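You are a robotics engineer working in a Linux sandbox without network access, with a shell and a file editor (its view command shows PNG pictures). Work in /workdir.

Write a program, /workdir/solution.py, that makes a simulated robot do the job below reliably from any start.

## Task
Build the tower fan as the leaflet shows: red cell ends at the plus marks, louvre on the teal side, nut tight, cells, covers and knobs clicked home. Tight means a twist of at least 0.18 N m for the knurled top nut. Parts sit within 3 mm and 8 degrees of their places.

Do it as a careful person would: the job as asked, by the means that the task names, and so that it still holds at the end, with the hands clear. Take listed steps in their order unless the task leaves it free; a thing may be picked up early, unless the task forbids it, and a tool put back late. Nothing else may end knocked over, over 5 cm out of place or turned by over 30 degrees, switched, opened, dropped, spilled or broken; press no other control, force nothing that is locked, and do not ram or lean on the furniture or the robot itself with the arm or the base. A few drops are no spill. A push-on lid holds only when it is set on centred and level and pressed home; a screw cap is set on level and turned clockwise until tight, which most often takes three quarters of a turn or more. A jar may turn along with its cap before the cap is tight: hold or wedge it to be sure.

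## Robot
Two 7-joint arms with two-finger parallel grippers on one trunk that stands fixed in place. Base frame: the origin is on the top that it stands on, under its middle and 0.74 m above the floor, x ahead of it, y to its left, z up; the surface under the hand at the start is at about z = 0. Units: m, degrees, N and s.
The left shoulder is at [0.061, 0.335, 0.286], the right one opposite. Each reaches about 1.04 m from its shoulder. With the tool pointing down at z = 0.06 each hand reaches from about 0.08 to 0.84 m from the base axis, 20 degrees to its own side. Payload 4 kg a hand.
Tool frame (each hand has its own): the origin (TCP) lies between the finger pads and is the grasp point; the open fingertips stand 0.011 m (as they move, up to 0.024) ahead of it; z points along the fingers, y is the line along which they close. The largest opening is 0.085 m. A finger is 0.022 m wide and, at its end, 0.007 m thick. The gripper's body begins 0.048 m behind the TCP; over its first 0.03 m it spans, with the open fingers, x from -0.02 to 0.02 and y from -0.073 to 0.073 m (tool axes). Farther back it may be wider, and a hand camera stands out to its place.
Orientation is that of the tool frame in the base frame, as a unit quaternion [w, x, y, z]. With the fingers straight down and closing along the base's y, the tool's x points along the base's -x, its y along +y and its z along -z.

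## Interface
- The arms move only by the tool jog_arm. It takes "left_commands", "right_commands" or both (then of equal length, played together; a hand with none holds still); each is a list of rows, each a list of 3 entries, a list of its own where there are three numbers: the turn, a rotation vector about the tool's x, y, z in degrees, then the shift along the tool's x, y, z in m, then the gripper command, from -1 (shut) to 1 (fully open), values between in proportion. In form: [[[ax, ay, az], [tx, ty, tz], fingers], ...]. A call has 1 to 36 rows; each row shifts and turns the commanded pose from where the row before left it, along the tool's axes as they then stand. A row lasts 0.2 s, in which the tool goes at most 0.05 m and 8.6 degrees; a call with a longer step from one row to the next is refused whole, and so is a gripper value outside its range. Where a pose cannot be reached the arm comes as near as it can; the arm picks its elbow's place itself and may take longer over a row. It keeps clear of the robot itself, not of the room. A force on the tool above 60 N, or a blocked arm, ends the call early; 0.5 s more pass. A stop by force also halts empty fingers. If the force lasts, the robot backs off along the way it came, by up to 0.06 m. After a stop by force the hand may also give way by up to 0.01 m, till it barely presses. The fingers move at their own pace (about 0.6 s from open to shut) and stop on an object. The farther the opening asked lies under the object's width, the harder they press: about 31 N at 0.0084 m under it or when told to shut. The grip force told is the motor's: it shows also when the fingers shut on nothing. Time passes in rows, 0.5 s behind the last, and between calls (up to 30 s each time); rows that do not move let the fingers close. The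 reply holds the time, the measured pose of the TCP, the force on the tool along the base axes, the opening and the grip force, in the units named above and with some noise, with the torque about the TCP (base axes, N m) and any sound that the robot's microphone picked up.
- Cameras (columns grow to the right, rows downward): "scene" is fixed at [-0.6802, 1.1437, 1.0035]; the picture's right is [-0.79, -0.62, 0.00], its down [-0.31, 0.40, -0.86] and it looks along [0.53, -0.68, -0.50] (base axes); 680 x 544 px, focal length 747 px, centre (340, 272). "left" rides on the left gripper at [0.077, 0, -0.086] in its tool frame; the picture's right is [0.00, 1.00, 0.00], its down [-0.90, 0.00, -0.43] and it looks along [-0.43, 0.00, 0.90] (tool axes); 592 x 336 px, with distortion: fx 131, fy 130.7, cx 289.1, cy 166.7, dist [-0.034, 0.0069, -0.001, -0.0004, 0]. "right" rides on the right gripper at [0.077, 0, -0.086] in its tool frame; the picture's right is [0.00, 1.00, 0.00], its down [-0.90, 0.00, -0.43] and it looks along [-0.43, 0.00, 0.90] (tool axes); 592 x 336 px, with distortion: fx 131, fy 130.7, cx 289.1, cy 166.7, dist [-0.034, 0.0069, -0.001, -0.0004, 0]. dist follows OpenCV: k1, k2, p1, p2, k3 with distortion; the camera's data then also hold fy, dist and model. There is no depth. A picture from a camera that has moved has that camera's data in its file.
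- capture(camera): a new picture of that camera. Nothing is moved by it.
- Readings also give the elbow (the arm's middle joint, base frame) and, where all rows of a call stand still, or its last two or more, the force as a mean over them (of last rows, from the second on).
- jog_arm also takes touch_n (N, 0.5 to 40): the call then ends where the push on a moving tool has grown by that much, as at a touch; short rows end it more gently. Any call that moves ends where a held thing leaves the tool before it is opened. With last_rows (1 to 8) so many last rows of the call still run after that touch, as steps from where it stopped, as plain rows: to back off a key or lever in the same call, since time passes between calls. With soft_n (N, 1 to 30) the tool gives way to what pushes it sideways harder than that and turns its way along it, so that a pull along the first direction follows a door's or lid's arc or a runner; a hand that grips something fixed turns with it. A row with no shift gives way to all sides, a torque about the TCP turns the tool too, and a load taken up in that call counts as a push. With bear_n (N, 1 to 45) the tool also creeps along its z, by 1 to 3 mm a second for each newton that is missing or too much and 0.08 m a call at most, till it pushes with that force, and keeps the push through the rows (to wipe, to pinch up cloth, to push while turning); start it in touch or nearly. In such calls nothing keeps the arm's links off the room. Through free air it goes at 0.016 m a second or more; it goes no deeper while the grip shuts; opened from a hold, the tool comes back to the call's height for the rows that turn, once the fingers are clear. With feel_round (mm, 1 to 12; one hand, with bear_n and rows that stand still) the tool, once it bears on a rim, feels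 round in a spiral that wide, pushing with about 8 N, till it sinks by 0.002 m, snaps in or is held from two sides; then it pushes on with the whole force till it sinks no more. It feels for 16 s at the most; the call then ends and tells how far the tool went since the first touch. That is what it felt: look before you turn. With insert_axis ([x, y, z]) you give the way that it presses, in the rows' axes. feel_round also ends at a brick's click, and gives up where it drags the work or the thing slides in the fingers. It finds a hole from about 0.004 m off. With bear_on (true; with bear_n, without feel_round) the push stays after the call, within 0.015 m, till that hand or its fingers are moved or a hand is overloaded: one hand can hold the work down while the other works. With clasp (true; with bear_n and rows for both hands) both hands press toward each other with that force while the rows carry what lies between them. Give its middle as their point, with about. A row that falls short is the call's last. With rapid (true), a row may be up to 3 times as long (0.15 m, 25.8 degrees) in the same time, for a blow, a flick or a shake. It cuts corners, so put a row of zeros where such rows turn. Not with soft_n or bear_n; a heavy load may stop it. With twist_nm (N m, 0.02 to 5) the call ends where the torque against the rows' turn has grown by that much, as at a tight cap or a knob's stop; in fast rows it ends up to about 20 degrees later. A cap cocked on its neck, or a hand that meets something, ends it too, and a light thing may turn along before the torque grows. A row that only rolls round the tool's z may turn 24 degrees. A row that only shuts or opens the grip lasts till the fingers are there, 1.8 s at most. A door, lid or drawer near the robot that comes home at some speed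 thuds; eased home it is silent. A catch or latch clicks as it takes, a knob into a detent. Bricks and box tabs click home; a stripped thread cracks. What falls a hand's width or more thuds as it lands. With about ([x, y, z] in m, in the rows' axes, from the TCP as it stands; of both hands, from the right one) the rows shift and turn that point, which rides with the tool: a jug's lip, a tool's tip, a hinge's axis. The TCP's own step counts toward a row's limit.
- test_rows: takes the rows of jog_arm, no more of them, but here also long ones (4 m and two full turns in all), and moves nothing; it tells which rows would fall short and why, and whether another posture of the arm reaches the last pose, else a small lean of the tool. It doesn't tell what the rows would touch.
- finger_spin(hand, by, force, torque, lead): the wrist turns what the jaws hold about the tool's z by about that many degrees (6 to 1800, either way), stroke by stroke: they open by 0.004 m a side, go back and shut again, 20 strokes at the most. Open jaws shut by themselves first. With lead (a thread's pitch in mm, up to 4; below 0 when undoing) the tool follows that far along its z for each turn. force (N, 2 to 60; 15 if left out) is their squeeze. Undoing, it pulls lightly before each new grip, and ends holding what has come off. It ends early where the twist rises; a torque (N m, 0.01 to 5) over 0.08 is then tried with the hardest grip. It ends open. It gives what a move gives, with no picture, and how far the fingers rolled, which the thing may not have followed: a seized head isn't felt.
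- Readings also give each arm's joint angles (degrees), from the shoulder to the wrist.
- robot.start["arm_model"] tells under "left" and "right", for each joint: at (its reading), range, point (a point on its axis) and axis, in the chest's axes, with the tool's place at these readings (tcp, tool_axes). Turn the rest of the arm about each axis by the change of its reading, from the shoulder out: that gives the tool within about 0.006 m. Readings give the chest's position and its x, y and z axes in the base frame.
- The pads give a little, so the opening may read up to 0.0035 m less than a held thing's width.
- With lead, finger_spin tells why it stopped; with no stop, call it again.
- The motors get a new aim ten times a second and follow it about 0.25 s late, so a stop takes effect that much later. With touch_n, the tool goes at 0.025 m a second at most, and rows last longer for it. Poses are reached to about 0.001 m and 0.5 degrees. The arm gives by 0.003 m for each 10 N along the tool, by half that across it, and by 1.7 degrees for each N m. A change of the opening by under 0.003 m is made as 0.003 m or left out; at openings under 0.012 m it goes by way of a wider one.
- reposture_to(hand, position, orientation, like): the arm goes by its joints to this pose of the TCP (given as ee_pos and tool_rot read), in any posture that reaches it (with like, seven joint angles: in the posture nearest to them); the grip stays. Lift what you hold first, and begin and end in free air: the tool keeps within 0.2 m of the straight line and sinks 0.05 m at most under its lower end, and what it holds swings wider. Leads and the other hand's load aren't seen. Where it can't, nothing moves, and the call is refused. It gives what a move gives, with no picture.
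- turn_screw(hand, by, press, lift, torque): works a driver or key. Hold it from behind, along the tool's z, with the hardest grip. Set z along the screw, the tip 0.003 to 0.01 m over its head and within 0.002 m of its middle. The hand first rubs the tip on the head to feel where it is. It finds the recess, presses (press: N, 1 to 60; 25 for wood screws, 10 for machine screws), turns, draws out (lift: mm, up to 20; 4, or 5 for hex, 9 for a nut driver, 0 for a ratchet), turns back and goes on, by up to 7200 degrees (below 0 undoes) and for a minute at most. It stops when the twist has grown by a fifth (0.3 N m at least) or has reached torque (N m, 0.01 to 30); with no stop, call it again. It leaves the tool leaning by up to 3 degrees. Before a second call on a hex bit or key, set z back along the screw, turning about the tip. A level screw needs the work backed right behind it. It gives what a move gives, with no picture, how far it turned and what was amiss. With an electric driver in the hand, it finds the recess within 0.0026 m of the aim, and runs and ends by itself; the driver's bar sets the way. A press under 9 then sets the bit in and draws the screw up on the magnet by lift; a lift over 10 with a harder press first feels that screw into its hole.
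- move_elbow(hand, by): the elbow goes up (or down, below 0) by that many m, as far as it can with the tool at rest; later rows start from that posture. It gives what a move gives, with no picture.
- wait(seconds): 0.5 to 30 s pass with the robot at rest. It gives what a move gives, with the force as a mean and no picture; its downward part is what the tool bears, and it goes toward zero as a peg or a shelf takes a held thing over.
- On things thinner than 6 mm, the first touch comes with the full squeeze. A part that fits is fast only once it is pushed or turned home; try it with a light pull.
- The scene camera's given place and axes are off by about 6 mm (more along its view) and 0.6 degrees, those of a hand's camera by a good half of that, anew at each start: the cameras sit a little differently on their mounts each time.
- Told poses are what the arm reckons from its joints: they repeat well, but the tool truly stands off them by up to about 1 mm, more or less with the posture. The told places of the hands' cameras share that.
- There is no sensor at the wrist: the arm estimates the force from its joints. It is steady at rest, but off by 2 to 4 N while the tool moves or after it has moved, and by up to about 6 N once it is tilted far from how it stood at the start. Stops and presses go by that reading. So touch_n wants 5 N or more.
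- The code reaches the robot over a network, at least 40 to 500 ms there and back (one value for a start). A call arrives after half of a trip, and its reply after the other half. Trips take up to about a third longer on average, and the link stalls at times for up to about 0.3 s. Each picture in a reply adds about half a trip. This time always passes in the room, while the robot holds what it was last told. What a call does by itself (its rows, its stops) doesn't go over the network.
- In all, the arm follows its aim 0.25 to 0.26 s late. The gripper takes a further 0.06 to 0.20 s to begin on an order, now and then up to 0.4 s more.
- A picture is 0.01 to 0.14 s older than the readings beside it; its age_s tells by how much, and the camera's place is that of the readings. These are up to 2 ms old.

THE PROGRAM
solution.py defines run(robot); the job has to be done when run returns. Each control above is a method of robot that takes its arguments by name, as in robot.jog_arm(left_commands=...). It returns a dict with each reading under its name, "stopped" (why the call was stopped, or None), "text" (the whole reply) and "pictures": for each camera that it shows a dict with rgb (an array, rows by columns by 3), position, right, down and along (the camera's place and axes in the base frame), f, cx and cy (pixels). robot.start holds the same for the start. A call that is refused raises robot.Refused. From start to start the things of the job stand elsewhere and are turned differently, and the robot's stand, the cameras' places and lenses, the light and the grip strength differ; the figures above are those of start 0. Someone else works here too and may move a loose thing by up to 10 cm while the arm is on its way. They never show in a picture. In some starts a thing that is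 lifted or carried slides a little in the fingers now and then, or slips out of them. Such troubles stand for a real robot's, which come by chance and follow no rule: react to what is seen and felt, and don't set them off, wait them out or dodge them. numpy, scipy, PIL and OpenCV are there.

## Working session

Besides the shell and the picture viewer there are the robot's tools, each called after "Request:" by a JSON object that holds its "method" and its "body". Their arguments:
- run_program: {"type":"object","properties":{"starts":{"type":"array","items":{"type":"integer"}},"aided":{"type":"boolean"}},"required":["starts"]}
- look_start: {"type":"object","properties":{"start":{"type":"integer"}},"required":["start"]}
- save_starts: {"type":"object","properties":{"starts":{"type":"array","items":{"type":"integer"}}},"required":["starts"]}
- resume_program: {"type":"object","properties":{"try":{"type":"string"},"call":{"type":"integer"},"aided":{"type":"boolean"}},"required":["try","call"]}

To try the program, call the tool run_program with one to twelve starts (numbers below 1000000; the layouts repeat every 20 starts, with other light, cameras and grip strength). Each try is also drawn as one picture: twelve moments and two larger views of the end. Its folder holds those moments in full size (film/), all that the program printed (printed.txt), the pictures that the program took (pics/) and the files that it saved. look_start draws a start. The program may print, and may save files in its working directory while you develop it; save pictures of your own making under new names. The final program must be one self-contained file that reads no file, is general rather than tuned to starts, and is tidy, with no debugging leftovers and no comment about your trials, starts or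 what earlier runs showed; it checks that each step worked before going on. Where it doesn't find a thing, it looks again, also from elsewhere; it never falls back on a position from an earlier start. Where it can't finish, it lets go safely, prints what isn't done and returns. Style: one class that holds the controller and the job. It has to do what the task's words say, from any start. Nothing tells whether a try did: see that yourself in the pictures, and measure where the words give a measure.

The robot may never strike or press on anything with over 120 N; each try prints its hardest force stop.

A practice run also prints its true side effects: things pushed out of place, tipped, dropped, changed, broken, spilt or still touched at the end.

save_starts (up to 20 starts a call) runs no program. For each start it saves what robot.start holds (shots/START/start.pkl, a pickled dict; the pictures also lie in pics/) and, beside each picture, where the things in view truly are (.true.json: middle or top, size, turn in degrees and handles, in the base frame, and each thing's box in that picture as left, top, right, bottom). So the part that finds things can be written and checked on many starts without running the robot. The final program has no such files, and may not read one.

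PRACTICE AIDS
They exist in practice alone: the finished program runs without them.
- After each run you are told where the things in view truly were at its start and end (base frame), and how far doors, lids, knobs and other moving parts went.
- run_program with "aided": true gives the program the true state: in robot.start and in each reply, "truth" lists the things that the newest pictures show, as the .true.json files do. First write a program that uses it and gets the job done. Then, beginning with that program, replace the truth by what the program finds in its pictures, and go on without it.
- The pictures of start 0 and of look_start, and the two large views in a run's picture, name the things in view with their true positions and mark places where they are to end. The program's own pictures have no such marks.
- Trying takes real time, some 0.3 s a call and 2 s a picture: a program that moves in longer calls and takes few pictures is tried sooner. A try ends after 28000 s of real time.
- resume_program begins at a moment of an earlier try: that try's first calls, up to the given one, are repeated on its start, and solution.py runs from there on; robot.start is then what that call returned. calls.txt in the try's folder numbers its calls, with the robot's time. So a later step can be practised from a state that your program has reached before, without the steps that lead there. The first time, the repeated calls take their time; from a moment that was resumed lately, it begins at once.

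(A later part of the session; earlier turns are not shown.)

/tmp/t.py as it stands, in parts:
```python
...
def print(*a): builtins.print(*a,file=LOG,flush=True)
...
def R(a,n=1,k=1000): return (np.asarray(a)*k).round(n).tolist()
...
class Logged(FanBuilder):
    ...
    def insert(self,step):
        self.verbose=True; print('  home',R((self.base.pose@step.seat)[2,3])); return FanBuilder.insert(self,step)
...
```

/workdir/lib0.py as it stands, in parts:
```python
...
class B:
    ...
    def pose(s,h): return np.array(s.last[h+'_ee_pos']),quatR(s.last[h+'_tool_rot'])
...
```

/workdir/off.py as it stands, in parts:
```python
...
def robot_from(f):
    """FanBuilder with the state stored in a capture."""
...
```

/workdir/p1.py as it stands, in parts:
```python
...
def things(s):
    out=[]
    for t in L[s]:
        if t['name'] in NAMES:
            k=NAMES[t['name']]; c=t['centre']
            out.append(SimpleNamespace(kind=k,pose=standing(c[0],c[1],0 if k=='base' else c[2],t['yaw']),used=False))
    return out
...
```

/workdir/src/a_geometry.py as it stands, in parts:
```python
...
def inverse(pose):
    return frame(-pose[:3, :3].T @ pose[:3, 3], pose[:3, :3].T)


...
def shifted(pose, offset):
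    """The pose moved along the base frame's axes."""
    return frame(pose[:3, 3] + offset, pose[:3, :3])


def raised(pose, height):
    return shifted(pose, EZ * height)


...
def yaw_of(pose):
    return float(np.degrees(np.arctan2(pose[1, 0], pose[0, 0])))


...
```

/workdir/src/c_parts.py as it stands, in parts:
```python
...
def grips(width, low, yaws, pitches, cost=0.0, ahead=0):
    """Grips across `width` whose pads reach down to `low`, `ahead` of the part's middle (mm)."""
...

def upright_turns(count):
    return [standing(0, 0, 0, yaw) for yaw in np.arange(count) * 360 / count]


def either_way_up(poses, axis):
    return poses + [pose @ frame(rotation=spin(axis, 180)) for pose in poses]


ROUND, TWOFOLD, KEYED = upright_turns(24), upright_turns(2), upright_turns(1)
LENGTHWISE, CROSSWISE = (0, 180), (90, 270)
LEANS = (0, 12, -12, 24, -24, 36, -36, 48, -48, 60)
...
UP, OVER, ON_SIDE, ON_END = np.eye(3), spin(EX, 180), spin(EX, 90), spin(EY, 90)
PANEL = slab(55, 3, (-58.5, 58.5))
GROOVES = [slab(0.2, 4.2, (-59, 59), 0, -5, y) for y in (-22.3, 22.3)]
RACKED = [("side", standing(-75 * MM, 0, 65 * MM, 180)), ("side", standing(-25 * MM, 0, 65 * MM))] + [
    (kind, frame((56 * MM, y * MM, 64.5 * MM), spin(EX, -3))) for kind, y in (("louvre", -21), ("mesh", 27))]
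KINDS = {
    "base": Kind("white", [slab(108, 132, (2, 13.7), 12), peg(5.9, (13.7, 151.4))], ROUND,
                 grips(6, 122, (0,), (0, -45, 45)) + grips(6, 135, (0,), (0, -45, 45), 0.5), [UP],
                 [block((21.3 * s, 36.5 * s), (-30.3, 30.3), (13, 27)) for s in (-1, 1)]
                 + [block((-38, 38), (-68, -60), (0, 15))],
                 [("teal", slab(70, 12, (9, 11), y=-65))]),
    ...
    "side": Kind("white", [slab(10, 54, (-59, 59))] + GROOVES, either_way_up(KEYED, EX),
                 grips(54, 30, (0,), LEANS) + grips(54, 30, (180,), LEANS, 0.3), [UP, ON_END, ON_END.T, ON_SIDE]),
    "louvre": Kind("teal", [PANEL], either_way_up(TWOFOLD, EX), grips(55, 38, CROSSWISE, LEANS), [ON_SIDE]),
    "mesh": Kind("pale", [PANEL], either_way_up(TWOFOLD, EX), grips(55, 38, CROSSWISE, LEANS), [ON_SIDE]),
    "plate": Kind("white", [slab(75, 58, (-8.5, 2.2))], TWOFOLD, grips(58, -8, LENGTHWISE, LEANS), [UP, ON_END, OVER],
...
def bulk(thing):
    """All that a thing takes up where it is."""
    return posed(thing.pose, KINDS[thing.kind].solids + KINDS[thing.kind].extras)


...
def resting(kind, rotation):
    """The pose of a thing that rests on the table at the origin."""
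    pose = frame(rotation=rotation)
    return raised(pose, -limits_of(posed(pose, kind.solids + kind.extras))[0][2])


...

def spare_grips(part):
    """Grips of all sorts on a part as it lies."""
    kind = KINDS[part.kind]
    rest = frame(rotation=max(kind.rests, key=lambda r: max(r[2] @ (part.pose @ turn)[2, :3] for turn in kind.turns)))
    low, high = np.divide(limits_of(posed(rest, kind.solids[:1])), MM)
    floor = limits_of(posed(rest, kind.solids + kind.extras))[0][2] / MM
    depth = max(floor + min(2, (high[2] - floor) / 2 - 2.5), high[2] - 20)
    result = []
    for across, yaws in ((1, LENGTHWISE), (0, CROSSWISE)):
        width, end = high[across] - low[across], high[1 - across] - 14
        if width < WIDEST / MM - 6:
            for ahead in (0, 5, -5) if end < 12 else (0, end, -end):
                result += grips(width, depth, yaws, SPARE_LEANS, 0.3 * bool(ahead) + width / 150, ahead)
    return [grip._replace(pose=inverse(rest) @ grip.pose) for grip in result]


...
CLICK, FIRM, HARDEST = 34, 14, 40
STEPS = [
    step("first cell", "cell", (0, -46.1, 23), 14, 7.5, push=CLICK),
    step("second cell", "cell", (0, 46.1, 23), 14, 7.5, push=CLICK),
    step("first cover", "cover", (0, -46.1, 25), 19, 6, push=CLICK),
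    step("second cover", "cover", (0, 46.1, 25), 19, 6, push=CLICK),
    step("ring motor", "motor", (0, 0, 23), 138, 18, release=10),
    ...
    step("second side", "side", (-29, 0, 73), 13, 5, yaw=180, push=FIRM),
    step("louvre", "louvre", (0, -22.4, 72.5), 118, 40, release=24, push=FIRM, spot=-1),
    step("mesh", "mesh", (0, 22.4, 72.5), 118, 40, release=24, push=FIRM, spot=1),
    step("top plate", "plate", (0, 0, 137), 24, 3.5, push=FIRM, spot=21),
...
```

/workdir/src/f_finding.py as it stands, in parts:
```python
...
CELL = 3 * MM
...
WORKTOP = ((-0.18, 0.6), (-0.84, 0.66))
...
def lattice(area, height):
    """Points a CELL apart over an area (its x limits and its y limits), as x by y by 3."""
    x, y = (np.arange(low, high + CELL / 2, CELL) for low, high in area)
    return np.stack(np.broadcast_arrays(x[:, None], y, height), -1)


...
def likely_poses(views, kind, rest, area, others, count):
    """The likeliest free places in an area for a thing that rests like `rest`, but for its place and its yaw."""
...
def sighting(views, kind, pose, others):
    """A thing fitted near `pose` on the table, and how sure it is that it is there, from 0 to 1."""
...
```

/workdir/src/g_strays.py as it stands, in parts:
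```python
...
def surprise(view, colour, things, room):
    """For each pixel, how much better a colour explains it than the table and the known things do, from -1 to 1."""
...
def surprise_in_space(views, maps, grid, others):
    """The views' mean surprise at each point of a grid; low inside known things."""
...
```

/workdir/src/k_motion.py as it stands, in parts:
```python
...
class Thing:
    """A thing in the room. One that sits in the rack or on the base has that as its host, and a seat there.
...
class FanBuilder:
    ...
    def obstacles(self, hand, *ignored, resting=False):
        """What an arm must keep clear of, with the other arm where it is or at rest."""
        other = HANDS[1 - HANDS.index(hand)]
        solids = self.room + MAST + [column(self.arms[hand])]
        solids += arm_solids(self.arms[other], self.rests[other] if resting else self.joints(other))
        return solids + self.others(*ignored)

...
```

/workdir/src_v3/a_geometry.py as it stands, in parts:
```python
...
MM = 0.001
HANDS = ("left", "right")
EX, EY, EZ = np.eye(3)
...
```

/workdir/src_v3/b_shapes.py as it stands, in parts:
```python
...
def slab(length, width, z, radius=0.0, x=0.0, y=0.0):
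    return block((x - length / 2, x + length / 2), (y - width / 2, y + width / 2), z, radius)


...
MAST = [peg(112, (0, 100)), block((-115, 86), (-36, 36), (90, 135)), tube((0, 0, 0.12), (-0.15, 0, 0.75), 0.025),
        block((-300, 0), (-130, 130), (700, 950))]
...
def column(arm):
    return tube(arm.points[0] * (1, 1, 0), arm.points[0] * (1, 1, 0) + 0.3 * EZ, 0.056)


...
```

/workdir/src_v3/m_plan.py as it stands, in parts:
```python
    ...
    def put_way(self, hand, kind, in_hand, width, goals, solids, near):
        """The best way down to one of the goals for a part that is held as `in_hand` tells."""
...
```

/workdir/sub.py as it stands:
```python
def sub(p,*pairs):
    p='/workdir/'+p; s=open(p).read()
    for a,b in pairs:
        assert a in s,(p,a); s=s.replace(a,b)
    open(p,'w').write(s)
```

```bash
cd /workdir && cat tails/log.py tails/full.py tails/drops.py; cat st.py dd.py off.py rep.sh seg.sh
```

```text
import pickle, time, os, sys, builtins, re, traceback
LOG=open('log.txt','w')
def print(*a): builtins.print(*a,file=LOG,flush=True)
NAMES={'tower base':'base','ring motor':'motor','top plate':'plate','impeller drum':'drum','grooved side':'side','slatted louvre':'louvre','intake mesh':'mesh','knurled top nut':'nut','tower cell':'cell','cell cover':'cover','fluted knob':'knob'}
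def R(a,n=1,k=1000): return (np.asarray(a)*k).round(n).tolist()
def short(t):
    t=re.sub(r'(left|right) joints allow a turn.*','',t); t=re.sub(r'stopped in row.*the force on the tool changed by as much as was asked.*','TOUCH',t)
    return re.sub(r'\s+',' ',' '.join(l for l in t.split('\n') if not re.match(r'(left|right)_|chest|clock',l)))[:400]
class Spy:
    def __init__(s,robot): s.r=robot; s.start=robot.start; s.Refused=robot.Refused; s.calls=0; s.last=None
    def __getattr__(s,name):
        def call(**a):
            s.calls+=1; s.last=getattr(s.r,name)(**a); return s.last
        return call
_fit=fit_shape
FITS=[]
def fit_shape(*a,**k):
    f=_fit(*a,**k); FITS.append(f); return f
_sighting=sighting
SIGHTS=[]
def sighting(*a,**k):
    f=_sighting(*a,**k); SIGHTS.append(f); return f
class Logged(FanBuilder):
    verbose=False; tag='survey'; truth=(); t_grasp=0; nominal=None
    def order(self, control, **a):
        try: r=FanBuilder.order(self,control,**a)
        except Refusal as e: print('  REFUSED',self.robot.calls,control,R(a.get('position',[0]),0),a.get('like') and np.round(a['like']).tolist(),self.held and self.held.part.kind,str(e)[-60:]); raise
        except Setback as e:
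            h=a.get('hand') or ('left' if 'left_commands' in a else 'right')
            print('  LOST',self.robot.calls,control,R(self.state[h+'_ee_pos'],0),'after',round(self.state['clock']-self.t_grasp,1),'s',short(self.state['text'])[:70]); raise
        h=a.get('hand') or ('left' if 'left_commands' in a else 'right')
        if self.verbose or r['stopped'] or 'heard' in r['text']:
            print('  #',self.robot.calls,control,{k:v for k,v in a.items() if 'commands' not in k and k not in('like','orientation','position','insert_axis')},R(r[h+'_ee_pos']),'z',self.held and R(self.load_pose()[2,3]),'F',r[h+'_contact_force'],'Tz',r[h+'_torque'][2],'w',r[h+'_gripper_width'],'|',short(r['text']))
        return r
    def state_dict(self):
        return dict(things=[(t.kind,t.pose,t.host and self.things.index(t.host),t.seat) for t in self.things],steps=[t.step and t.step.name for t in self.things],room=[tuple(s) for s in self.room],walls_seen=self.walls_seen,
            held=self.held and dict(vars(self.held),part=self.things.index(self.held.part)),bias=dict(self.bias),aim=dict(self.aim),jaws=dict(self.jaws),mounts=dict(self.mounts),arms={h:tuple(a) for h,a in self.arms.items()})
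    def restore(self,d):
        self.things=[Thing(k,p,h,s) for k,p,h,s in d['things']]
        for t in self.things: t.host=None if t.host is None else self.things[t.host]
        for t,n in zip(self.things,d.get('steps',[])): t.step=next((s for s in STEPS if s.name==n),None)
        self.base=next((t for t in self.things if t.kind=='base'),None); self.room=[Solid(*r) for r in d['room']]; self.walls_seen=self.surveyed=d['walls_seen']; self.pecks=itertools.cycle(PECKS)
        self.held=d['held'] and SimpleNamespace(**dict(d['held'],part=self.things[d['held']['part']]))
        for k in ('bias','aim','jaws','mounts'): setattr(self,k,dict(d[k]))
    def look(self,hand):
        v=FanBuilder.look(self,hand); r=self.robot.last; d=dict(r['pictures'][hand]); t=r.get('truth') or []
        self.truth=t['things'] if isinstance(t,dict) else t
        d.update(truth=self.truth,read={k:v for k,v in self.state.items() if k not in('pictures','truth','arm_model')},hand=hand,tag=self.tag,mount=self.mounts[hand],**self.state_dict())
        pickle.dump(d,open(f'cap_{self.robot.calls:04d}_{self.tag}.pkl','wb'))
        return v
    def err(self,kind,pose):
        c=[t for t in self.truth if NAMES.get(t['name'])==kind]
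        if not c: return ''
        P=[standing(*t['centre'][:2],t['centre'][2]-(0.076 if kind=='base' else 0),t['yaw']) for t in c]; k=int(np.argmin([gap(p,pose)[0] for p in P]))
        n=len(KINDS[kind].turns); per=360 if kind=='base' else 360/n
        return f"err {R(pose[:3,3]-P[k][:3,3])} yaw {0 if per<90 else round((yaw_of(pose)-c[k]['yaw']+per/2)%per-per/2,1)} tilt {tilt_of(pose):.1f}/{c[k]['tilt']}"
    def check_hold(self,view,*a):
        g=self.held.grasped; n=len(FITS); h=self.held
        try: return FanBuilder.check_hold(self,view,*a)
        finally: e=h.in_hand@inverse(g); print('  hold',self.robot.calls,[round(f.support,2) for f in FITS[n:]],FITS[n].count,'moved',R(h.in_hand[:3,3]-g[:3,3]),R(rotation_vector(e[:3,:3]),1,57.3),self.err(h.part.kind,view.told@inverse(CAMERA)@h.in_hand),'| nominal',self.nominal is not None and self.err(h.part.kind,view.told@inverse(CAMERA)@self.nominal)[4:])
    def check_host(self,host,view):
        b=host.pose; n=len(FITS)
        try: return FanBuilder.check_host(self,host,view)
        finally: print('  tower' if host is self.base else '  rack',self.robot.calls,round(FITS[n].support,2),FITS[n].count,'moved',R(host.pose[:3,3]-b[:3,3]),self.err(host.kind,host.pose))
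    def press(self,part,force):
        self.tag='press_'+part.kind; e=FanBuilder.press(self,part,force); print('  pressed',part.kind,force,'excess',R(e),'clicked',self.clicked); return e
    def bring_out(self,parts,seat):
        print('  BRING_OUT',self.robot.calls,[(R(p.pose[:3,3],0),round(tilt_of(p.pose))) for p in parts]); return FanBuilder.bring_out(self,parts,seat)
    def set_down(self,goals):
        p=self.held.part; FanBuilder.set_down(self,goals); print('  set down',p.kind,R(p.pose[:3,3],0),self.err(p.kind,p.pose))
    def aim_at(self,part,view):
        b=part.pose; n=len(FITS); m=len(SIGHTS)
        try: FanBuilder.aim_at(self,part,view)
        finally: part.step or print('  aim',self.robot.calls,part.kind,[round(f.support,2) for f in FITS[n:n+2]],[round(f.score,2) for f in SIGHTS[m:]],'moved',R(part.pose[:3,3]-b[:3,3]),self.err(part.kind,part.pose))
    def grasp(self,plan,path):
        hand,part,grip=plan[:3]; print('  grasp',hand,'pitch',round(np.degrees(np.arcsin(path[-1][2,0]))),R(part.pose[:3,3],0),'w',R(grip.width,0),R(plan.opening,0),'cost',round(plan.cost,1)); self.t_grasp=self.state['clock']; self.nominal=inverse(grip.pose); FanBuilder.grasp(self,plan,path); self.tag='put_'+part.kind
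    def take(self,parts,*a,**k):
        self.tag='take_'+parts[0].kind; return FanBuilder.take(self,parts,*a,**k)
    def survey(self,*a,**k):
        self.tag='survey'; return FanBuilder.survey(self,*a,**k)
    def close_views(self,*a):
        self.tag=self.tag if 'drop' in self.tag else 'close'; return FanBuilder.close_views(self,*a)
    def circle_base(self,*a):
        self.tag='spin'; return FanBuilder.circle_base(self,*a)
    def insert(self,step):
        self.verbose=True; print('  home',R((self.base.pose@step.seat)[2,3])); return FanBuilder.insert(self,step)
    def let_go(self,*a):
        self.verbose=False; self.tag='after_'+self.held.part.kind; return FanBuilder.let_go(self,*a)
    def recover(self,*a):
        self.verbose=False; print('  RECOVER',self.robot.calls); return FanBuilder.recover(self,*a)
    def find_parts(self,views):
        FanBuilder.find_parts(self,views); print('  things',' '.join(f'{t.kind}({t.pose[0,3]*1000:.0f},{t.pose[1,3]*1000:.0f}'+(f',t{tilt_of(t.pose):.0f})' if tilt_of(t.pose)>10 else ')') for t in self.things if t.host is not self.base),'MISSING',[k for k in SEARCH_ORDER if self.missing(k)])
    def persist(self,name,*a):
        pickle.dump(self.state_dict(),open(f'state_{self.robot.calls:04d}.pkl','wb'))
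        print('==',name,'call',self.robot.calls,'clock',self.state['clock'],'cpu',round(time.process_time())); return FanBuilder.persist(self,name,*a)
def run(robot):
    s=Logged(Spy(robot))
    try: s.build(); print('END',s.robot.calls,s.state['clock'])
    except Exception: print(traceback.format_exc()); raise
def run(robot):
    s=Logged(Spy(robot)); rng=np.random.default_rng(int(robot.start['pictures']['scene']['rgb'].astype(int).sum()))
    try:
        stage=rng.choice([0,2,4,6,8,9,10,11,12,13,14]); print('STAGE',stage)
        s.rise(); s.persist('looking round',s.get_bearings); s.persist('making room',s.make_room)
        for st in STEPS[:stage]:
            s.pecks=itertools.cycle(PECKS); s.persist(st.name,s.build_in,st)
        done=set()
        for n,st in enumerate(STEPS[stage:]):
            try:
                parts=[t for t in s.things if t.kind==st.kind and not t.step and t not in done]
                if not parts: continue
                P=s.open_places(parts[0],KINDS[st.kind].rests[0] if st.kind in('louvre','mesh') else UP)
                if not s.take(parts,[raised(s.base.pose@st.seat,st.release)]) and not s.take(parts,P,spare=True): print('cannot take',st.name); continue
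                h=s.held.hand; part=s.held.part; ontower=len(done)<2
                c=s.base.pose[:3,3]+np.r_[rng.normal(0,.03,2),0] if ontower else P[rng.integers(len(P))][:3,3]*(1,1,0)
                z=(0.21 if ontower else 0.12)+(0.1 if st.kind in('side','louvre','mesh') else 0)
                pitch=rng.choice([-40,-20,0,20,40] if ontower else [-60,-45,60,75])
                paths=[[frame(c+z*EZ,pointing_down(y,pitch,0))] for y in range(0,360,20)]
                way=best_way(s.arms[h],paths,s.beads(h),s.obstacles(h),s.joints(h))
                if way: s.travel(h,way.joints)
                s.held=None; s.things.remove(part); s.jaws[h]=WIDEST
                s.jog(h,shifted(s.aim[h],np.r_[rng.normal(0,.04,2),0.03]),pace=0.012,rest=8); s.rise()
                s.tag='find'; known=[t.pose for t in s.things if t.kind==st.kind]; T=[]
                for hand in (h,HANDS[1-HANDS.index(h)]):
                    s.look(hand); T+=[t for t in s.truth if NAMES.get(t['name'])==st.kind and all(np.linalg.norm(p[:3,3]-t['centre'])>0.012 for p in known)]
                print('DROP',st.name,s.robot.calls,'tower' if ontower else 'table',pitch,R(c,0),T and (R(T[0]['centre'],0),T[0]['yaw'],T[0]['tilt']))
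                done.add(part)
                if not T: continue
                size=2*np.linalg.norm(KINDS[st.kind].solids[0].half); place=np.array(T[0]['centre'])+np.r_[rng.normal(0,.005,2),0]
                s.tag='drop%d_%s'%(stage+n,st.kind); s.close_views(place,size); s.rise()
                part.pose=standing(*T[0]['centre'],T[0]['yaw'])@frame(rotation=spin(EY if st.kind=='side' else EX,T[0]['tilt'])); s.things.append(part)
            except Setback as e:
                print('setback',e); s.rise()
                if s.held: s.put_aside()
        s.survey(); print('END',s.robot.calls)
    except Exception: print(traceback.format_exc())
exec(open('/workdir/dd.py').read())
sel=sys.argv[1].split(','); part=int(sys.argv[2]); ims=[]
for i,x in list(enumerate(D))[part::2] if part<2 else enumerate(D):
    if not(x.kind in sel or str(i) in sel or sel==['all']): continue
    s,V=load(x); t=time.time(); K=KINDS[x.kind]
    near=gap(frame(x.c),s.base.pose)[0]<0.16 or x.c[2]>.05
    f=find_stray(V,x.kind,x.c+(.01,-.01,0),0.13 if near else 0.09,s.things,s.room[1:])
    tl=tilt_of(f.pose); dy=(yaw_of(f.pose)-x.yaw+180)%360-180
    print(i,x.kind,len(V),'z',R(x.c[2],0),'s %.2f sup %.2f'%(f.score,f.support),'err',R(f.pose[:3,3]-x.c,0),'tilt %.0f/%.0f'%(tl,x.tilt),'dyaw %.0f'%dy if not is_round(K.solids[0]) or x.kind=='cell' else '','rw %.1f'%right_way_round(V,x.kind,f.pose,s.others()),'%.0fs'%(time.time()-t),flush=True)
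    pickle.dump(f.pose,open(f'/tmp/st{i}.pk','wb'))
exec(open('/workdir/off.py').read())
import re
def drops(pat='017'):
    out=[]
    for run in sorted(glob.glob(f'runs/{pat}*')):
        for l in open(run+'/log.txt'):
            m=re.match(r'DROP (.*?) (\d+) (tower|table) .*\(\[(.*?)\], (.*?), (.*?)\)',l)
            if m:
                n=[s.name for s in STEPS].index(m[1]); fs=sorted(glob.glob(f'{run}/cap*drop{n}_*'))
                if fs: out.append(SimpleNamespace(run=run,kind=STEPS[n].kind,files=fs,where=m[3],c=np.array(eval(m[4]))*MM,yaw=float(m[5]),tilt=float(m[6])))
    return out
D=drops()
def load(x):
    L=[robot_from(f) for f in x.files]; T=[t for _,_,d in L for t in truths(d) if t.kind==x.kind]
    t=min(T[::-1],key=lambda t:round(np.linalg.norm(t.pose[:3,3]-x.c),2),default=None)
    if t: x.c,x.yaw,x.tilt=t.pose[:3,3],t.t['yaw'],t.t['tilt']
    return L[0][0],[v for _,v,_ in L]
if __name__=='__main__' and len(sys.argv)>1 and sys.argv[0].endswith('dd.py'):
    ims=[]
    for i,x in enumerate(D):
        if x.kind in sys.argv[1].split(','):
            s,V=load(x); size=int(sys.argv[2]); 
            for v in V[:int(sys.argv[3])]:
                im=cv2.resize(draw(v,[],x.c,size,6),(150,150),interpolation=cv2.INTER_AREA); cv2.putText(im,f'{i} t{x.tilt}',(2,12),0,.45,(255,255,0)); ims.append(im)
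    tile(ims,9 if sys.argv[3]=='3' else 10,'v/a.png')
import sys,time,pickle,glob,os
for f in sorted(glob.glob('/workdir/src/[a-j]_*.py')): exec(compile(open(f).read(),f,'exec'))
from PIL import Image
from dev import tile
NAMES={'tower base':'base','ring motor':'motor','top plate':'plate','impeller drum':'drum','grooved side':'side','slatted louvre':'louvre','intake mesh':'mesh','knurled top nut':'nut','tower cell':'cell','cell cover':'cover','fluted knob':'knob','slotted block':'rack'}
def R(a,n=1,k=1000): return (np.asarray(a)*k).round(n).tolist()
def loadv(f,mounts=None):
    d=pickle.load(open(f,'rb')); h=d['hand']; rd=d['read']; S=list(MAST)
    for o in HANDS: S+=arm_solids(Arm(*d['arms'][o]),np.radians(rd[o+'_joint angles']))[:3 if o==h else None]
    m=mounts[h] if mounts else d['mount']
    return make_view(h,d,m,rd[h+'_gripper_width'],S),d
def truths(d):
    t=d['truth']; t=t['things'] if isinstance(t,dict) else t
    return [SimpleNamespace(kind=NAMES[u['name']],t=u,pose=standing(*u['centre'][:2],u['centre'][2]-(0.076 if 'base' in u['name'] else 0),u['yaw'])) for u in t if u['name'] in NAMES]
def draw(view,sets,centre=None,size=50,zoom=4,others=()):
    c=project(view,centre if centre is not None else sets[0][0].pose[:3,3]); x0,y0=int(c[0]-size),int(c[1]-size)
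    M=np.array([[zoom,0,(-x0+.5)*zoom-.5],[0,zoom,(-y0+.5)*zoom-.5]],float)
    im=cv2.warpAffine(view.image,M,(2*size*zoom,)*2,flags=cv2.INTER_CUBIC).clip(0,255).astype(np.uint8)
    for S,col in zip(sets,[(255,0,255),(255,255,0),(0,255,255)]*9):
        p,_,rim=visible_outline(view,S,list(others))
        for q,r in zip(project(view,p)@M[:,:2].T+M[:,2],rim): cv2.circle(im,(int(q[0]*16),int(q[1]*16)),12 if r else 6,col,-1,cv2.LINE_AA,4)
    return im
def cal(run,tags=('spin',)):
    V=[loadv(f,{h:np.zeros(6) for h in HANDS}) for f in sorted(glob.glob(run+'/cap*.pkl')) if any(t in f for t in tags)]
    out={}
    for h in HANDS:
        vs=[v for v,d in V if v.hand==h]; b=[t for v,d in V if v.hand==h for t in truths(d) if t.kind=='base'][-1]
        B=KINDS['base'].solids
        m,p,s=fit_mount(vs,B,b.pose,posed(b.pose,KINDS['base'].extras)); out[h]=(m,p,s,b.pose)
    return out

def mounts(run):
    f=run+'/mounts.pk'
    if not os.path.exists(f): o=cal(run,('spin','survey') if '010' in run or '009' in run else ('survey','take_base')); pickle.dump({h:o[h][0] for h in HANDS},open(f,'wb'))
    return pickle.load(open(f,'rb'))
def alltruth(V):
    out=[]
    for v,d in V:
        for t in truths(d):
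            if not any(u.kind==t.kind and gap(u.pose,t.pose)[0]<0.004 for u in out): out.append(t)
    return out

def robot_from(f):
    """FanBuilder with the state stored in a capture."""
    src=''.join(open(g).read() for g in sorted(glob.glob('/workdir/src/[k-y]_*.py')))
    if 'FanBuilder' not in globals(): exec(compile(src,'cls','exec'),globals())
    d=pickle.load(open(f,'rb')); s=FanBuilder.__new__(FanBuilder); s.state=d.get('read'); s.arms={h:Arm(*a) for h,a in d['arms'].items()}
    s.things=[Thing(k,p,h,e) for k,p,h,e in d['things']]
    for t in s.things: t.host=None if t.host is None else s.things[t.host]
    for t,n in zip(s.things,d.get('steps',[])): t.step=next((x for x in STEPS if x.name==n),None)
    s.base=next((t for t in s.things if t.kind=='base'),None); s.room=[Solid(*r) for r in d['room']]; s.walls_seen=d['walls_seen']
    s.held=d['held'] and SimpleNamespace(**dict(d['held'],part=s.things[d['held']['part']]))
    for k in ('bias','aim','jaws','mounts'): setattr(s,k,dict(d[k]))
    s.rng=np.random.default_rng(0); s.rests={h:s.rest_posture(h) for h in HANDS}
    if 'hand' not in d: return s,None,d
    s.robot=SimpleNamespace(capture=lambda camera:dict(pictures={camera:d}))
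    return s,s.look(d['hand']),d
#!/bin/bash
# rep.sh RUN : setbacks per start
for d in runs/$1_start*; do echo "--- $d"; grep -E "^[a-zA-Z]|LOST|REFUSED|Error|force on the tool pa" $d/log.txt | grep -v "^==" | cut -c1-${2:-110} | uniq -c | sed 's/^ *1 //; s/^ *//'; done
#!/bin/bash
# seg.sh RUN_START 'from' nlines
sed -n "/== $2/,\$p" runs/$1/log.txt | grep -v "  things" | sed 's/jog_arm//; s/tilt/t/g; s/the [a-z]* tool went since the first touch/went/; s/[{}]//g; s/ | nominal/ |nom/'"; s/'//g" | cut -c1-${4:-175} | head -${3:-30}
```

```bash
cd /workdir && cp -r src src_v4 && export OMP_NUM_THREADS=1 OPENBLAS_NUM_THREADS=1 && cat > /tmp/l.py <<'E'
exec(open('/workdir/dd.py').read())
from collections import defaultdict
o=defaultdict(list)
for i,x in enumerate(D): o[x.kind].append(f'{i}:z{x.c[2]*1000:.0f}t{x.tilt:.0f}')
for k,v in o.items(): print(k,' '.join(v))
E
python /tmp/l.py; ./rep.sh 016 130
```

```text
nut 0:z150t0 3:z13t90 16:z12t60 34:z10t0 41:z13t90 42:z150t0 45:z150t0 58:z13t90
knob 1:z7t0 4:z7t0 5:z8t90 17:z8t90 28:z7t180 29:z7t0 35:z7t0 36:z7t0 43:z7t180 44:z8t90 46:z8t90 47:z8t90 59:z7t0
plate 2:z11t0 15:z11t0 33:z11t0 40:z11t0 57:z30t58
cover 6:z15t90 7:z15t90 20:z11t180 21:z11t0 48:z11t180 49:z11t180
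motor 8:z9t0
drum 9:z20t90 10:z16t0 22:z20t90 23:z16t0 50:z20t90 51:z16t0 52:z16t0
side 11:z5t90 12:z5t90 24:z5t90 25:z5t90 30:z5t90 31:z27t90 37:z24t90 53:z5t90 54:z5t90
louvre 13:z2t90 26:z2t90 32:z2t90 38:z11t90 55:z2t90
mesh 14:z19t90 27:z2t90 39:z2t90 56:z2t90
cell 18:z9t106 19:z9t176
--- runs/016_start58
LOST 70 jog_arm [251.0, -139.0, 61.0] after 24.6 s  stopped in row 7 (right hand): the held thing left the tool; the comm
first cell: the cell has left the fingers
7 first cell: the first cell does not go in
Not done: first cell, second cell, first cover, second cover, ring motor, first drum, second drum, third drum, first side, second 
END 547 1238.4
--- runs/016_start59
looking round: the base is not to be seen
LOST 113 jog_arm [262.0, -203.0, 213.0] after 11.9 s  heard: thud stopped in row 5 (left hand): the held thing left the too
first cell: the cell has left the fingers
LOST 322 jog_arm [332.0, 41.0, 178.0] after 10.3 s  heard: thud stopped in row 5 (left hand): the held thing left the too
first drum: the drum has left the fingers
LOST 506 jog_arm [364.0, -294.0, 268.0] after 11.5 s  heard: thud stopped in row 8 (right hand): the held thing left the to
louvre: the louvre has left the fingers
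4 louvre: the louvre is not to be seen
louvre: the louvre is not where it was
2 louvre: the louvre is not to be seen
Not done: louvre, mesh, top plate, nut, first knob, second knob
END 873 1916.5
--- runs/016_start60
louvre: the louvre is not in its place
7 louvre: the louvre is not to be seen
Not done: louvre, mesh, top plate, nut, first knob, second knob
END 735 1729.1
--- runs/016_start61
first knob: the right hand fell short
END 573 1420.7
--- runs/016_start62
first knob: the right hand fell short
END 609 1466.6
--- runs/016_start64
END 551 1272.2
--- runs/016_start66
second cell: the second cell does not go in
LOST 220 jog_arm [122.0, -230.0, 139.0] after 8.8 s  heard: thud stopped in row 4 (left hand): the held thing left the too
ring motor: the motor has left the fingers
second drum: the left hand fell short
END 650 1415.8
--- runs/016_start67
REFUSED 98 reposture_to [148.0, -140.0, 213.0] [63.0, 31.0, 4.0, 91.0, -34.0, 69.0, 118.0] cell posture_to was refused: it found
END 545 1261.7
--- runs/016_start70
REFUSED 64 reposture_to [217.0, -248.0, 173.0] [51.0, 34.0, -11.0, 109.0, -85.0, 26.0, 160.0] cell posture_to was refused: it fo
LOST 65 jog_arm [304.0, -164.0, 185.0] after 13.7 s  heard: thud stopped in row 22 (left hand): the held thing left the to
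first cell: the cell has left the fingers
second knob: the left hand fell short
END 659 1598.5
--- runs/016_start71
END 558 1391.3
--- runs/016_start74
LOST 256 jog_arm [240.0, -116.0, 193.0] after 12.3 s  heard: thud stopped in row 4 (left hand): the held thing left the too
second drum: the drum has left the fingers
7 second drum: the drum is not between the fingers
Not done: second drum, third drum, first side, second side, louvre, mesh, top plate, nut, first knob, second knob
END 682 1418.0
--- runs/016_start76
LOST 66 jog_arm [318.0, -36.0, 141.0] after 7.8 s  stopped in row 3 (left hand): the held thing left the tool; the comma
first cell: the cell has left the fingers
4 second side: the right hand was stopped: stopped in row 6 (right hand): the force on the tool changed by as much as was asked; the
second knob: the second knob is not to be seen
END 748 1700.3
```

```bash
cd /workdir && export OMP_NUM_THREADS=1 OPENBLAS_NUM_THREADS=1 && cat > cand.py <<'E'
exec(open('/workdir/dd.py').read())
def surprising_places(views, name, things, room, count):
    kind, others = KINDS[name], [solid for thing in things for solid in bulk(thing)]
    maps = [surprise(view, ANY_SIDE.get(name, kind.colour), things, room) for view in views]
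    half=np.sort(kind.solids[0].half)
    grid = np.stack([lattice(WORKTOP, z) for z in (half[0], 1.8*half[0])],2)
    space = surprise_in_space(views, maps, grid, others + room).max(2).clip(-0.3)
    space = gaussian_filter(space, half[1]/CELL/2)
    peaks = np.argwhere(space == maximum_filter(space, 25))
    peaks = peaks[np.argsort(-space[tuple(peaks.T)])][:count]
    return [(grid[i,j,0],space[i,j]) for i,j in peaks]
part=int(sys.argv[1])
for run in sorted(glob.glob('runs/017*'))[part::2]:
    fs=sorted(glob.glob(run+'/cap*')); k=len(fs)
    while 'survey' in fs[k-1]: k-=1
    if k==len(fs): continue
    L=[robot_from(f) for f in fs[k:]]; s=L[0][0]; V=[v for _,v,_ in L]; allt=list(s.things)
    for i,x in enumerate(D):
        if x.run!=run: continue
        p=min((t for t in allt if t.kind==x.kind),key=lambda t:np.linalg.norm(t.pose[:3,3]-x.c)); s.things=[t for t in allt if t is not p]
        t0=time.time(); P=surprising_places(V,x.kind,s.things,s.room[1:],5); t1=time.time()
        K=KINDS[x.kind]; fixed = MAST + [column(arm) for arm in s.arms.values()] + s.room[1:]; O=s.others()
        F=sorted([sighting(V,K,q,O) for r in K.rests for q in likely_poses(V,K,resting(K,r),WORKTOP,O+fixed,3)],key=lambda f:-f.score)
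        d=lambda c:round(np.linalg.norm((c-x.c)[:2])*1000)
        print(i,x.kind,len(V),'z',R(x.c[2],0),'| sur',[(d(c),round(float(v),2)) for c,v in P[:3]],'| 2d',[(d(f.pose[:3,3]),round(f.score,2)) for f in F[:3]],'%.0f %.0f'%(t1-t0,time.time()-t1),flush=True)
E
(python cand.py 0 > /tmp/c0 2>&1 & python cand.py 1 > /tmp/c1 2>&1; wait); cat /tmp/c0 /tmp/c1 | sort -k2,2 | tr -d ',' | cut -c1-140
```

```text
Still running in the background as job /tmp/bash_jobs.1000/475602837f79 (pid 6815).
```

```bash
cat /tmp/c0 /tmp/c1 | sort -k2,2 | tr -d ',' | cut -c1-140; pgrep -f cand.py
```

```text
18 cell 14 z 9.0 | sur [(7 0.82) (907 0.44) (877 0.39)] | 2d [(0 0.64) (54 0.17) (54 0.15)] 77 1
19 cell 14 z 9.0 | sur [(5 0.76) (1083 0.44) (1052 0.39)] | 2d [(0 0.63) (52 0.15) (39 0.14)] 76 1
20 cover 14 z 11.0 | sur [(17 0.8) (450 0.28) (707 0.22)] | 2d [(3 0.49) (3 0.49) (6 0.38)] 77 3
21 cover 14 z 11.0 | sur [(11 0.81) (649 0.28) (871 0.22)] | 2d [(2 0.68) (2 0.68) (1 0.54)] 78 3
6 cover 14 z 15.0 | sur [(10 0.71) (506 0.26) (620 0.24)] | 2d [(2 0.72) (3 0.58) (3 0.58)] 76 3
7 cover 14 z 15.0 | sur [(3 0.68) (544 0.26) (677 0.24)] | 2d [(2 0.62) (6 0.46) (6 0.46)] 76 3
10 drum 14 z 16.0 | sur [(7 0.53) (449 0.45) (503 0.44)] | 2d [(894 0.12) (933 0.1) (767 0.1)] 76 1
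22 drum 14 z 20.0 | sur [(2 0.73) (249 0.52) (350 0.42)] | 2d [(1 0.59) (1 0.47) (890 0.19)] 77 1
23 drum 14 z 16.0 | sur [(1 0.75) (697 0.52) (507 0.42)] | 2d [(0 0.66) (1 0.59) (488 0.19)] 76 1
9 drum 14 z 20.0 | sur [(3 0.75) (535 0.45) (615 0.44)] | 2d [(2 0.54) (4 0.49) (699 0.12)] 75 1
1 knob 14 z 7.0 | sur [(2 0.69) (691 0.34) (720 0.26)] | 2d [(1 0.68) (1 0.68) (1 0.66)] 77 2
4 knob 14 z 7.0 | sur [(2 0.71) (464 0.52) (534 0.52)] | 2d [(1 0.66) (1 0.66) (1 0.58)] 77 2
5 knob 14 z 8.0 | sur [(1 0.76) (382 0.52) (457 0.52)] | 2d [(1 0.65) (1 0.65) (2 0.61)] 76 2
13 louvre 14 z 2.0 | sur [(11 0.77) (373 0.29) (252 0.29)] | 2d [(1 0.65) (9 0.53) (15 0.48)] 77 1
14 mesh 14 z 19.0 | sur [(13 0.53) (80 0.23) (513 -0.02)] | 2d [(293 0.5) (294 0.27) (354 0.07)] 78 1
8 motor 14 z 9.0 | sur [(195 0.36) (108 0.3) (722 0.28)] | 2d [(2 0.58) (451 0.15) (2 0.15)] 77 2
0 nut 14 z 150.0 | sur [(558 0.29) (823 0.27) (759 0.24)] | 2d [(373 0.35) (376 0.34) (384 0.29)] 75 2
3 nut 14 z 13.0 | sur [(458 0.35) (440 0.32) (747 0.32)] | 2d [(9 0.48) (4 0.41) (4 0.41)] 76 2
2 plate 14 z 11.0 | sur [(1 0.78) (544 -0.03) (658 -0.03)] | 2d [(2 0.76) (1 0.71) (251 0.25)] 74 2
11 side 14 z 5.0 | sur [(27 0.62) (400 -0.02) (620 -0.02)] | 2d [(3 0.6) (2 0.57) (327 0.28)] 76 4
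12 side 14 z 5.0 | sur [(28 0.57) (678 -0.02) (393 -0.02)] | 2d [(3 0.49) (1 0.38) (454 0.28)] 77 5
24 side 14 z 5.0 | sur [(24 0.69) (763 -0.03) (712 -0.04)] | 2d [(1 0.62) (1 0.62) (131 0.31)] 76 5
6819
6820
```

```bash
cd /workdir && kill -- -$(cat /tmp/bash_jobs.1000/475602837f79/pid); cat > /tmp/e.py <<'E'
import sys; sys.path.insert(0,'/workdir')
from sub import sub
sub('src/c_parts.py',
('''def upright_turns(count):''','''def flat_grips(width, depth, yaws):
    """Grips that take a lying panel near its end, by a corner of the pads that reaches `depth` past its middle."""
    result = []
    for pitch in (54, 60, 66, -60, -66):
        sine, cosine = abs(np.sin(np.radians(pitch))), np.cos(np.radians(pitch))
        ahead = np.sign(pitch) * (depth - 10 * sine - 11 * cosine)
        result += grips(width, 52 - 22 * sine, yaws, (pitch,), 2, ahead)
    return result


def upright_turns(count):'''),
('''PANEL = slab(55, 3, (-58.5, 58.5))
''','''PANEL = slab(55, 3, (-58.5, 58.5))
PANEL_GRIPS = grips(55, 38, CROSSWISE, LEANS) + flat_grips(55, 2.5, CROSSWISE)
'''),
('''grips(54, 30, (0,), LEANS) + grips(54, 30, (180,), LEANS, 0.3), [UP, ON_END, ON_END.T, ON_SIDE]),''',
'''grips(54, 30, (0,), LEANS) + grips(54, 30, (180,), LEANS, 0.3) + flat_grips(54, 4.5, LENGTHWISE),
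                 [UP, ON_END, ON_END.T, ON_SIDE]),'''),
('''"teal", [PANEL], either_way_up(TWOFOLD, EX), grips(55, 38, CROSSWISE, LEANS), [ON_SIDE])''','''"teal", [PANEL], either_way_up(TWOFOLD, EX), PANEL_GRIPS, [ON_SIDE])'''),
('''"pale", [PANEL], either_way_up(TWOFOLD, EX), grips(55, 38, CROSSWISE, LEANS), [ON_SIDE])''','''"pale", [PANEL], either_way_up(TWOFOLD, EX), PANEL_GRIPS, [ON_SIDE])'''),
('''118, 40, release=24, push=FIRM, spot=-1)''','''118, 40, release=30, push=FIRM, spot=-1)'''),
('''118, 40, release=24, push=FIRM, spot=1)''','''118, 40, release=30, push=FIRM, spot=1)'''),
('''def spare_grips(part):''','''def settled(kind, pose):
    """The pose flat on the table, if it is nearly that."""
    size = np.linalg.norm(kind.solids[0].half)
    for rest, turn in itertools.product(kind.rests, kind.turns):
        rotation = (pose @ turn)[:3, :3]
        righting = Rotation.align_vectors([EZ], [rotation @ rest[2]])[0]
        flat = shifted(resting(kind, righting.as_matrix() @ rotation), pose[:3, 3] * (1, 1, 0))
        if righting.magnitude() < min(0.12, 3 * MM / size) and abs(flat[2, 3] - pose[2, 3]) < 2.5 * MM:
            return flat
    return pose


def spare_grips(part):'''))
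E
python /tmp/e.py; cat sub.py; cat > fl.py <<'E'
exec(open('/workdir/off.py').read())
# which flat grips can be put into the tower
for run in sorted(glob.glob('runs/016*'))+sorted(glob.glob('runs/017*')):
  for nm,kind in (('first side','side'),('second side','side'),('louvre','louvre'),('mesh','mesh')):
    st=next(x for x in STEPS if x.name==nm)
    if nm=='first side':
        f=sorted(glob.glob(run+'/cap*take_cell*'))[0]; s,v,d=robot_from(f); print(run[-7:],R(s.base.pose[:2,3],0),round(yaw_of(s.base.pose)),end=' ')
    s.things=[t for t in s.things if t.kind in('base','rack','plate','nut','knob') or t.kind in('mesh',) and nm!='mesh']
    for x in STEPS[:STEPS.index(st)]: s.things.append(Thing(x.kind,s.base.pose@x.seat))
    out=[]
    for g in KINDS[kind].grips[-10:][:10 if kind=='side' else 5]:
        ws=[s.put_way(h,kind,inverse(g.pose),g.width,[raised(s.base.pose@st.seat,st.release)],s.obstacles(h,resting=True),s.rests[h]) for h in HANDS]
        out.append('.LRB'[bool(ws[0])+2*bool(ws[1])])
    print(''.join(out),end=' ')
  print()
E
export OMP_NUM_THREADS=1 OPENBLAS_NUM_THREADS=1; timeout 550 python fl.py
```

```text
def sub(p,*pairs):
    p='/workdir/'+p; s=open(p).read()
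    for a,b in pairs:
        assert a in s,(p,a); s=s.replace(a,b)
    open(p,'w').write(s)
start58 [206.0, -131.0] 73 .L.L.LL.L. B......... RR... RRRRR 
start59 [250.0, -160.0] -1 L.L.L..L.L .L.L.LL.L. BBBBB BBBBB 
start60 [219.0, -73.0] -7 .......... .......... RR... ..... 
start61 [74.0, -167.0] -153 BRBRBRRBRB .B.B.BB.B. ..... ..... 
start62 [280.0, -200.0] -179 .L.L.LL.L. L......... BBBBB BBBBB 
start64 [216.0, -185.0] 169 RLRR.RRRR. L......... BBBBB BBBBB 
start66 [258.0, -152.0] -141 B.L.L..L.L .......... BBRRR BBBBB 
start67 [156.0, -185.0] 18 LB.B.BB.B. B......... BBBBB RRRRR 
start70 [195.0, 24.0] -28 R.R.R..R.R BR........ LLLLL LLLLL 
start71 [215.0, -205.0] -9 L.L.L..L.L .L.L.LL.L. BBBBB BBBBB 
start74 [212.0, -213.0] 175 .L.L.LL.L. L......... BBBBB BBBBB 
start76 [190.0, -75.0] 86 .......... R......... BB... BBBBB 
start80 [220.0, -70.0] -7 .......... .......... RR... ..... 
start81 [73.0, -168.0] -153 BRBRBRRBRB .B.B.BB.B. ..... ..... 
start82 [280.0, -200.0] -179 .L.L.LL.L. L......... BBBBB BBBBB 
start83 [335.0, -247.0] 179 .......... .......... BBBBB BBBBB 
start84 [218.0, -186.0] 169 RLRR.RRRR. L......... BBBBB BBBBB 
start85 [160.0, 14.0] 119 R.R.R..R.R .R.R.RR.R. BBBBB BBBBB 
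start87 [153.0, -186.0] 18 LB.B.BB.B. B......... BBBBB RRRRR 
start88 [375.0, -255.0] -162 .......... .......... BBBBB BBBBB 
start91 [215.0, -204.0] -9 L.L.L..L.L .L.L..L... BBBBB BBBBB 
start92 [251.0, 41.0] 118 R.R.R..R.R .R.R.RR.R. BBBBL BBLLL 
start95 [202.0, -29.0] -96 .......... .......... BBBB. ..... 
start97 [378.0, -202.0] -17 L.L.L..L.L .L.L.LL.L. BBBBB BBBBR 
```

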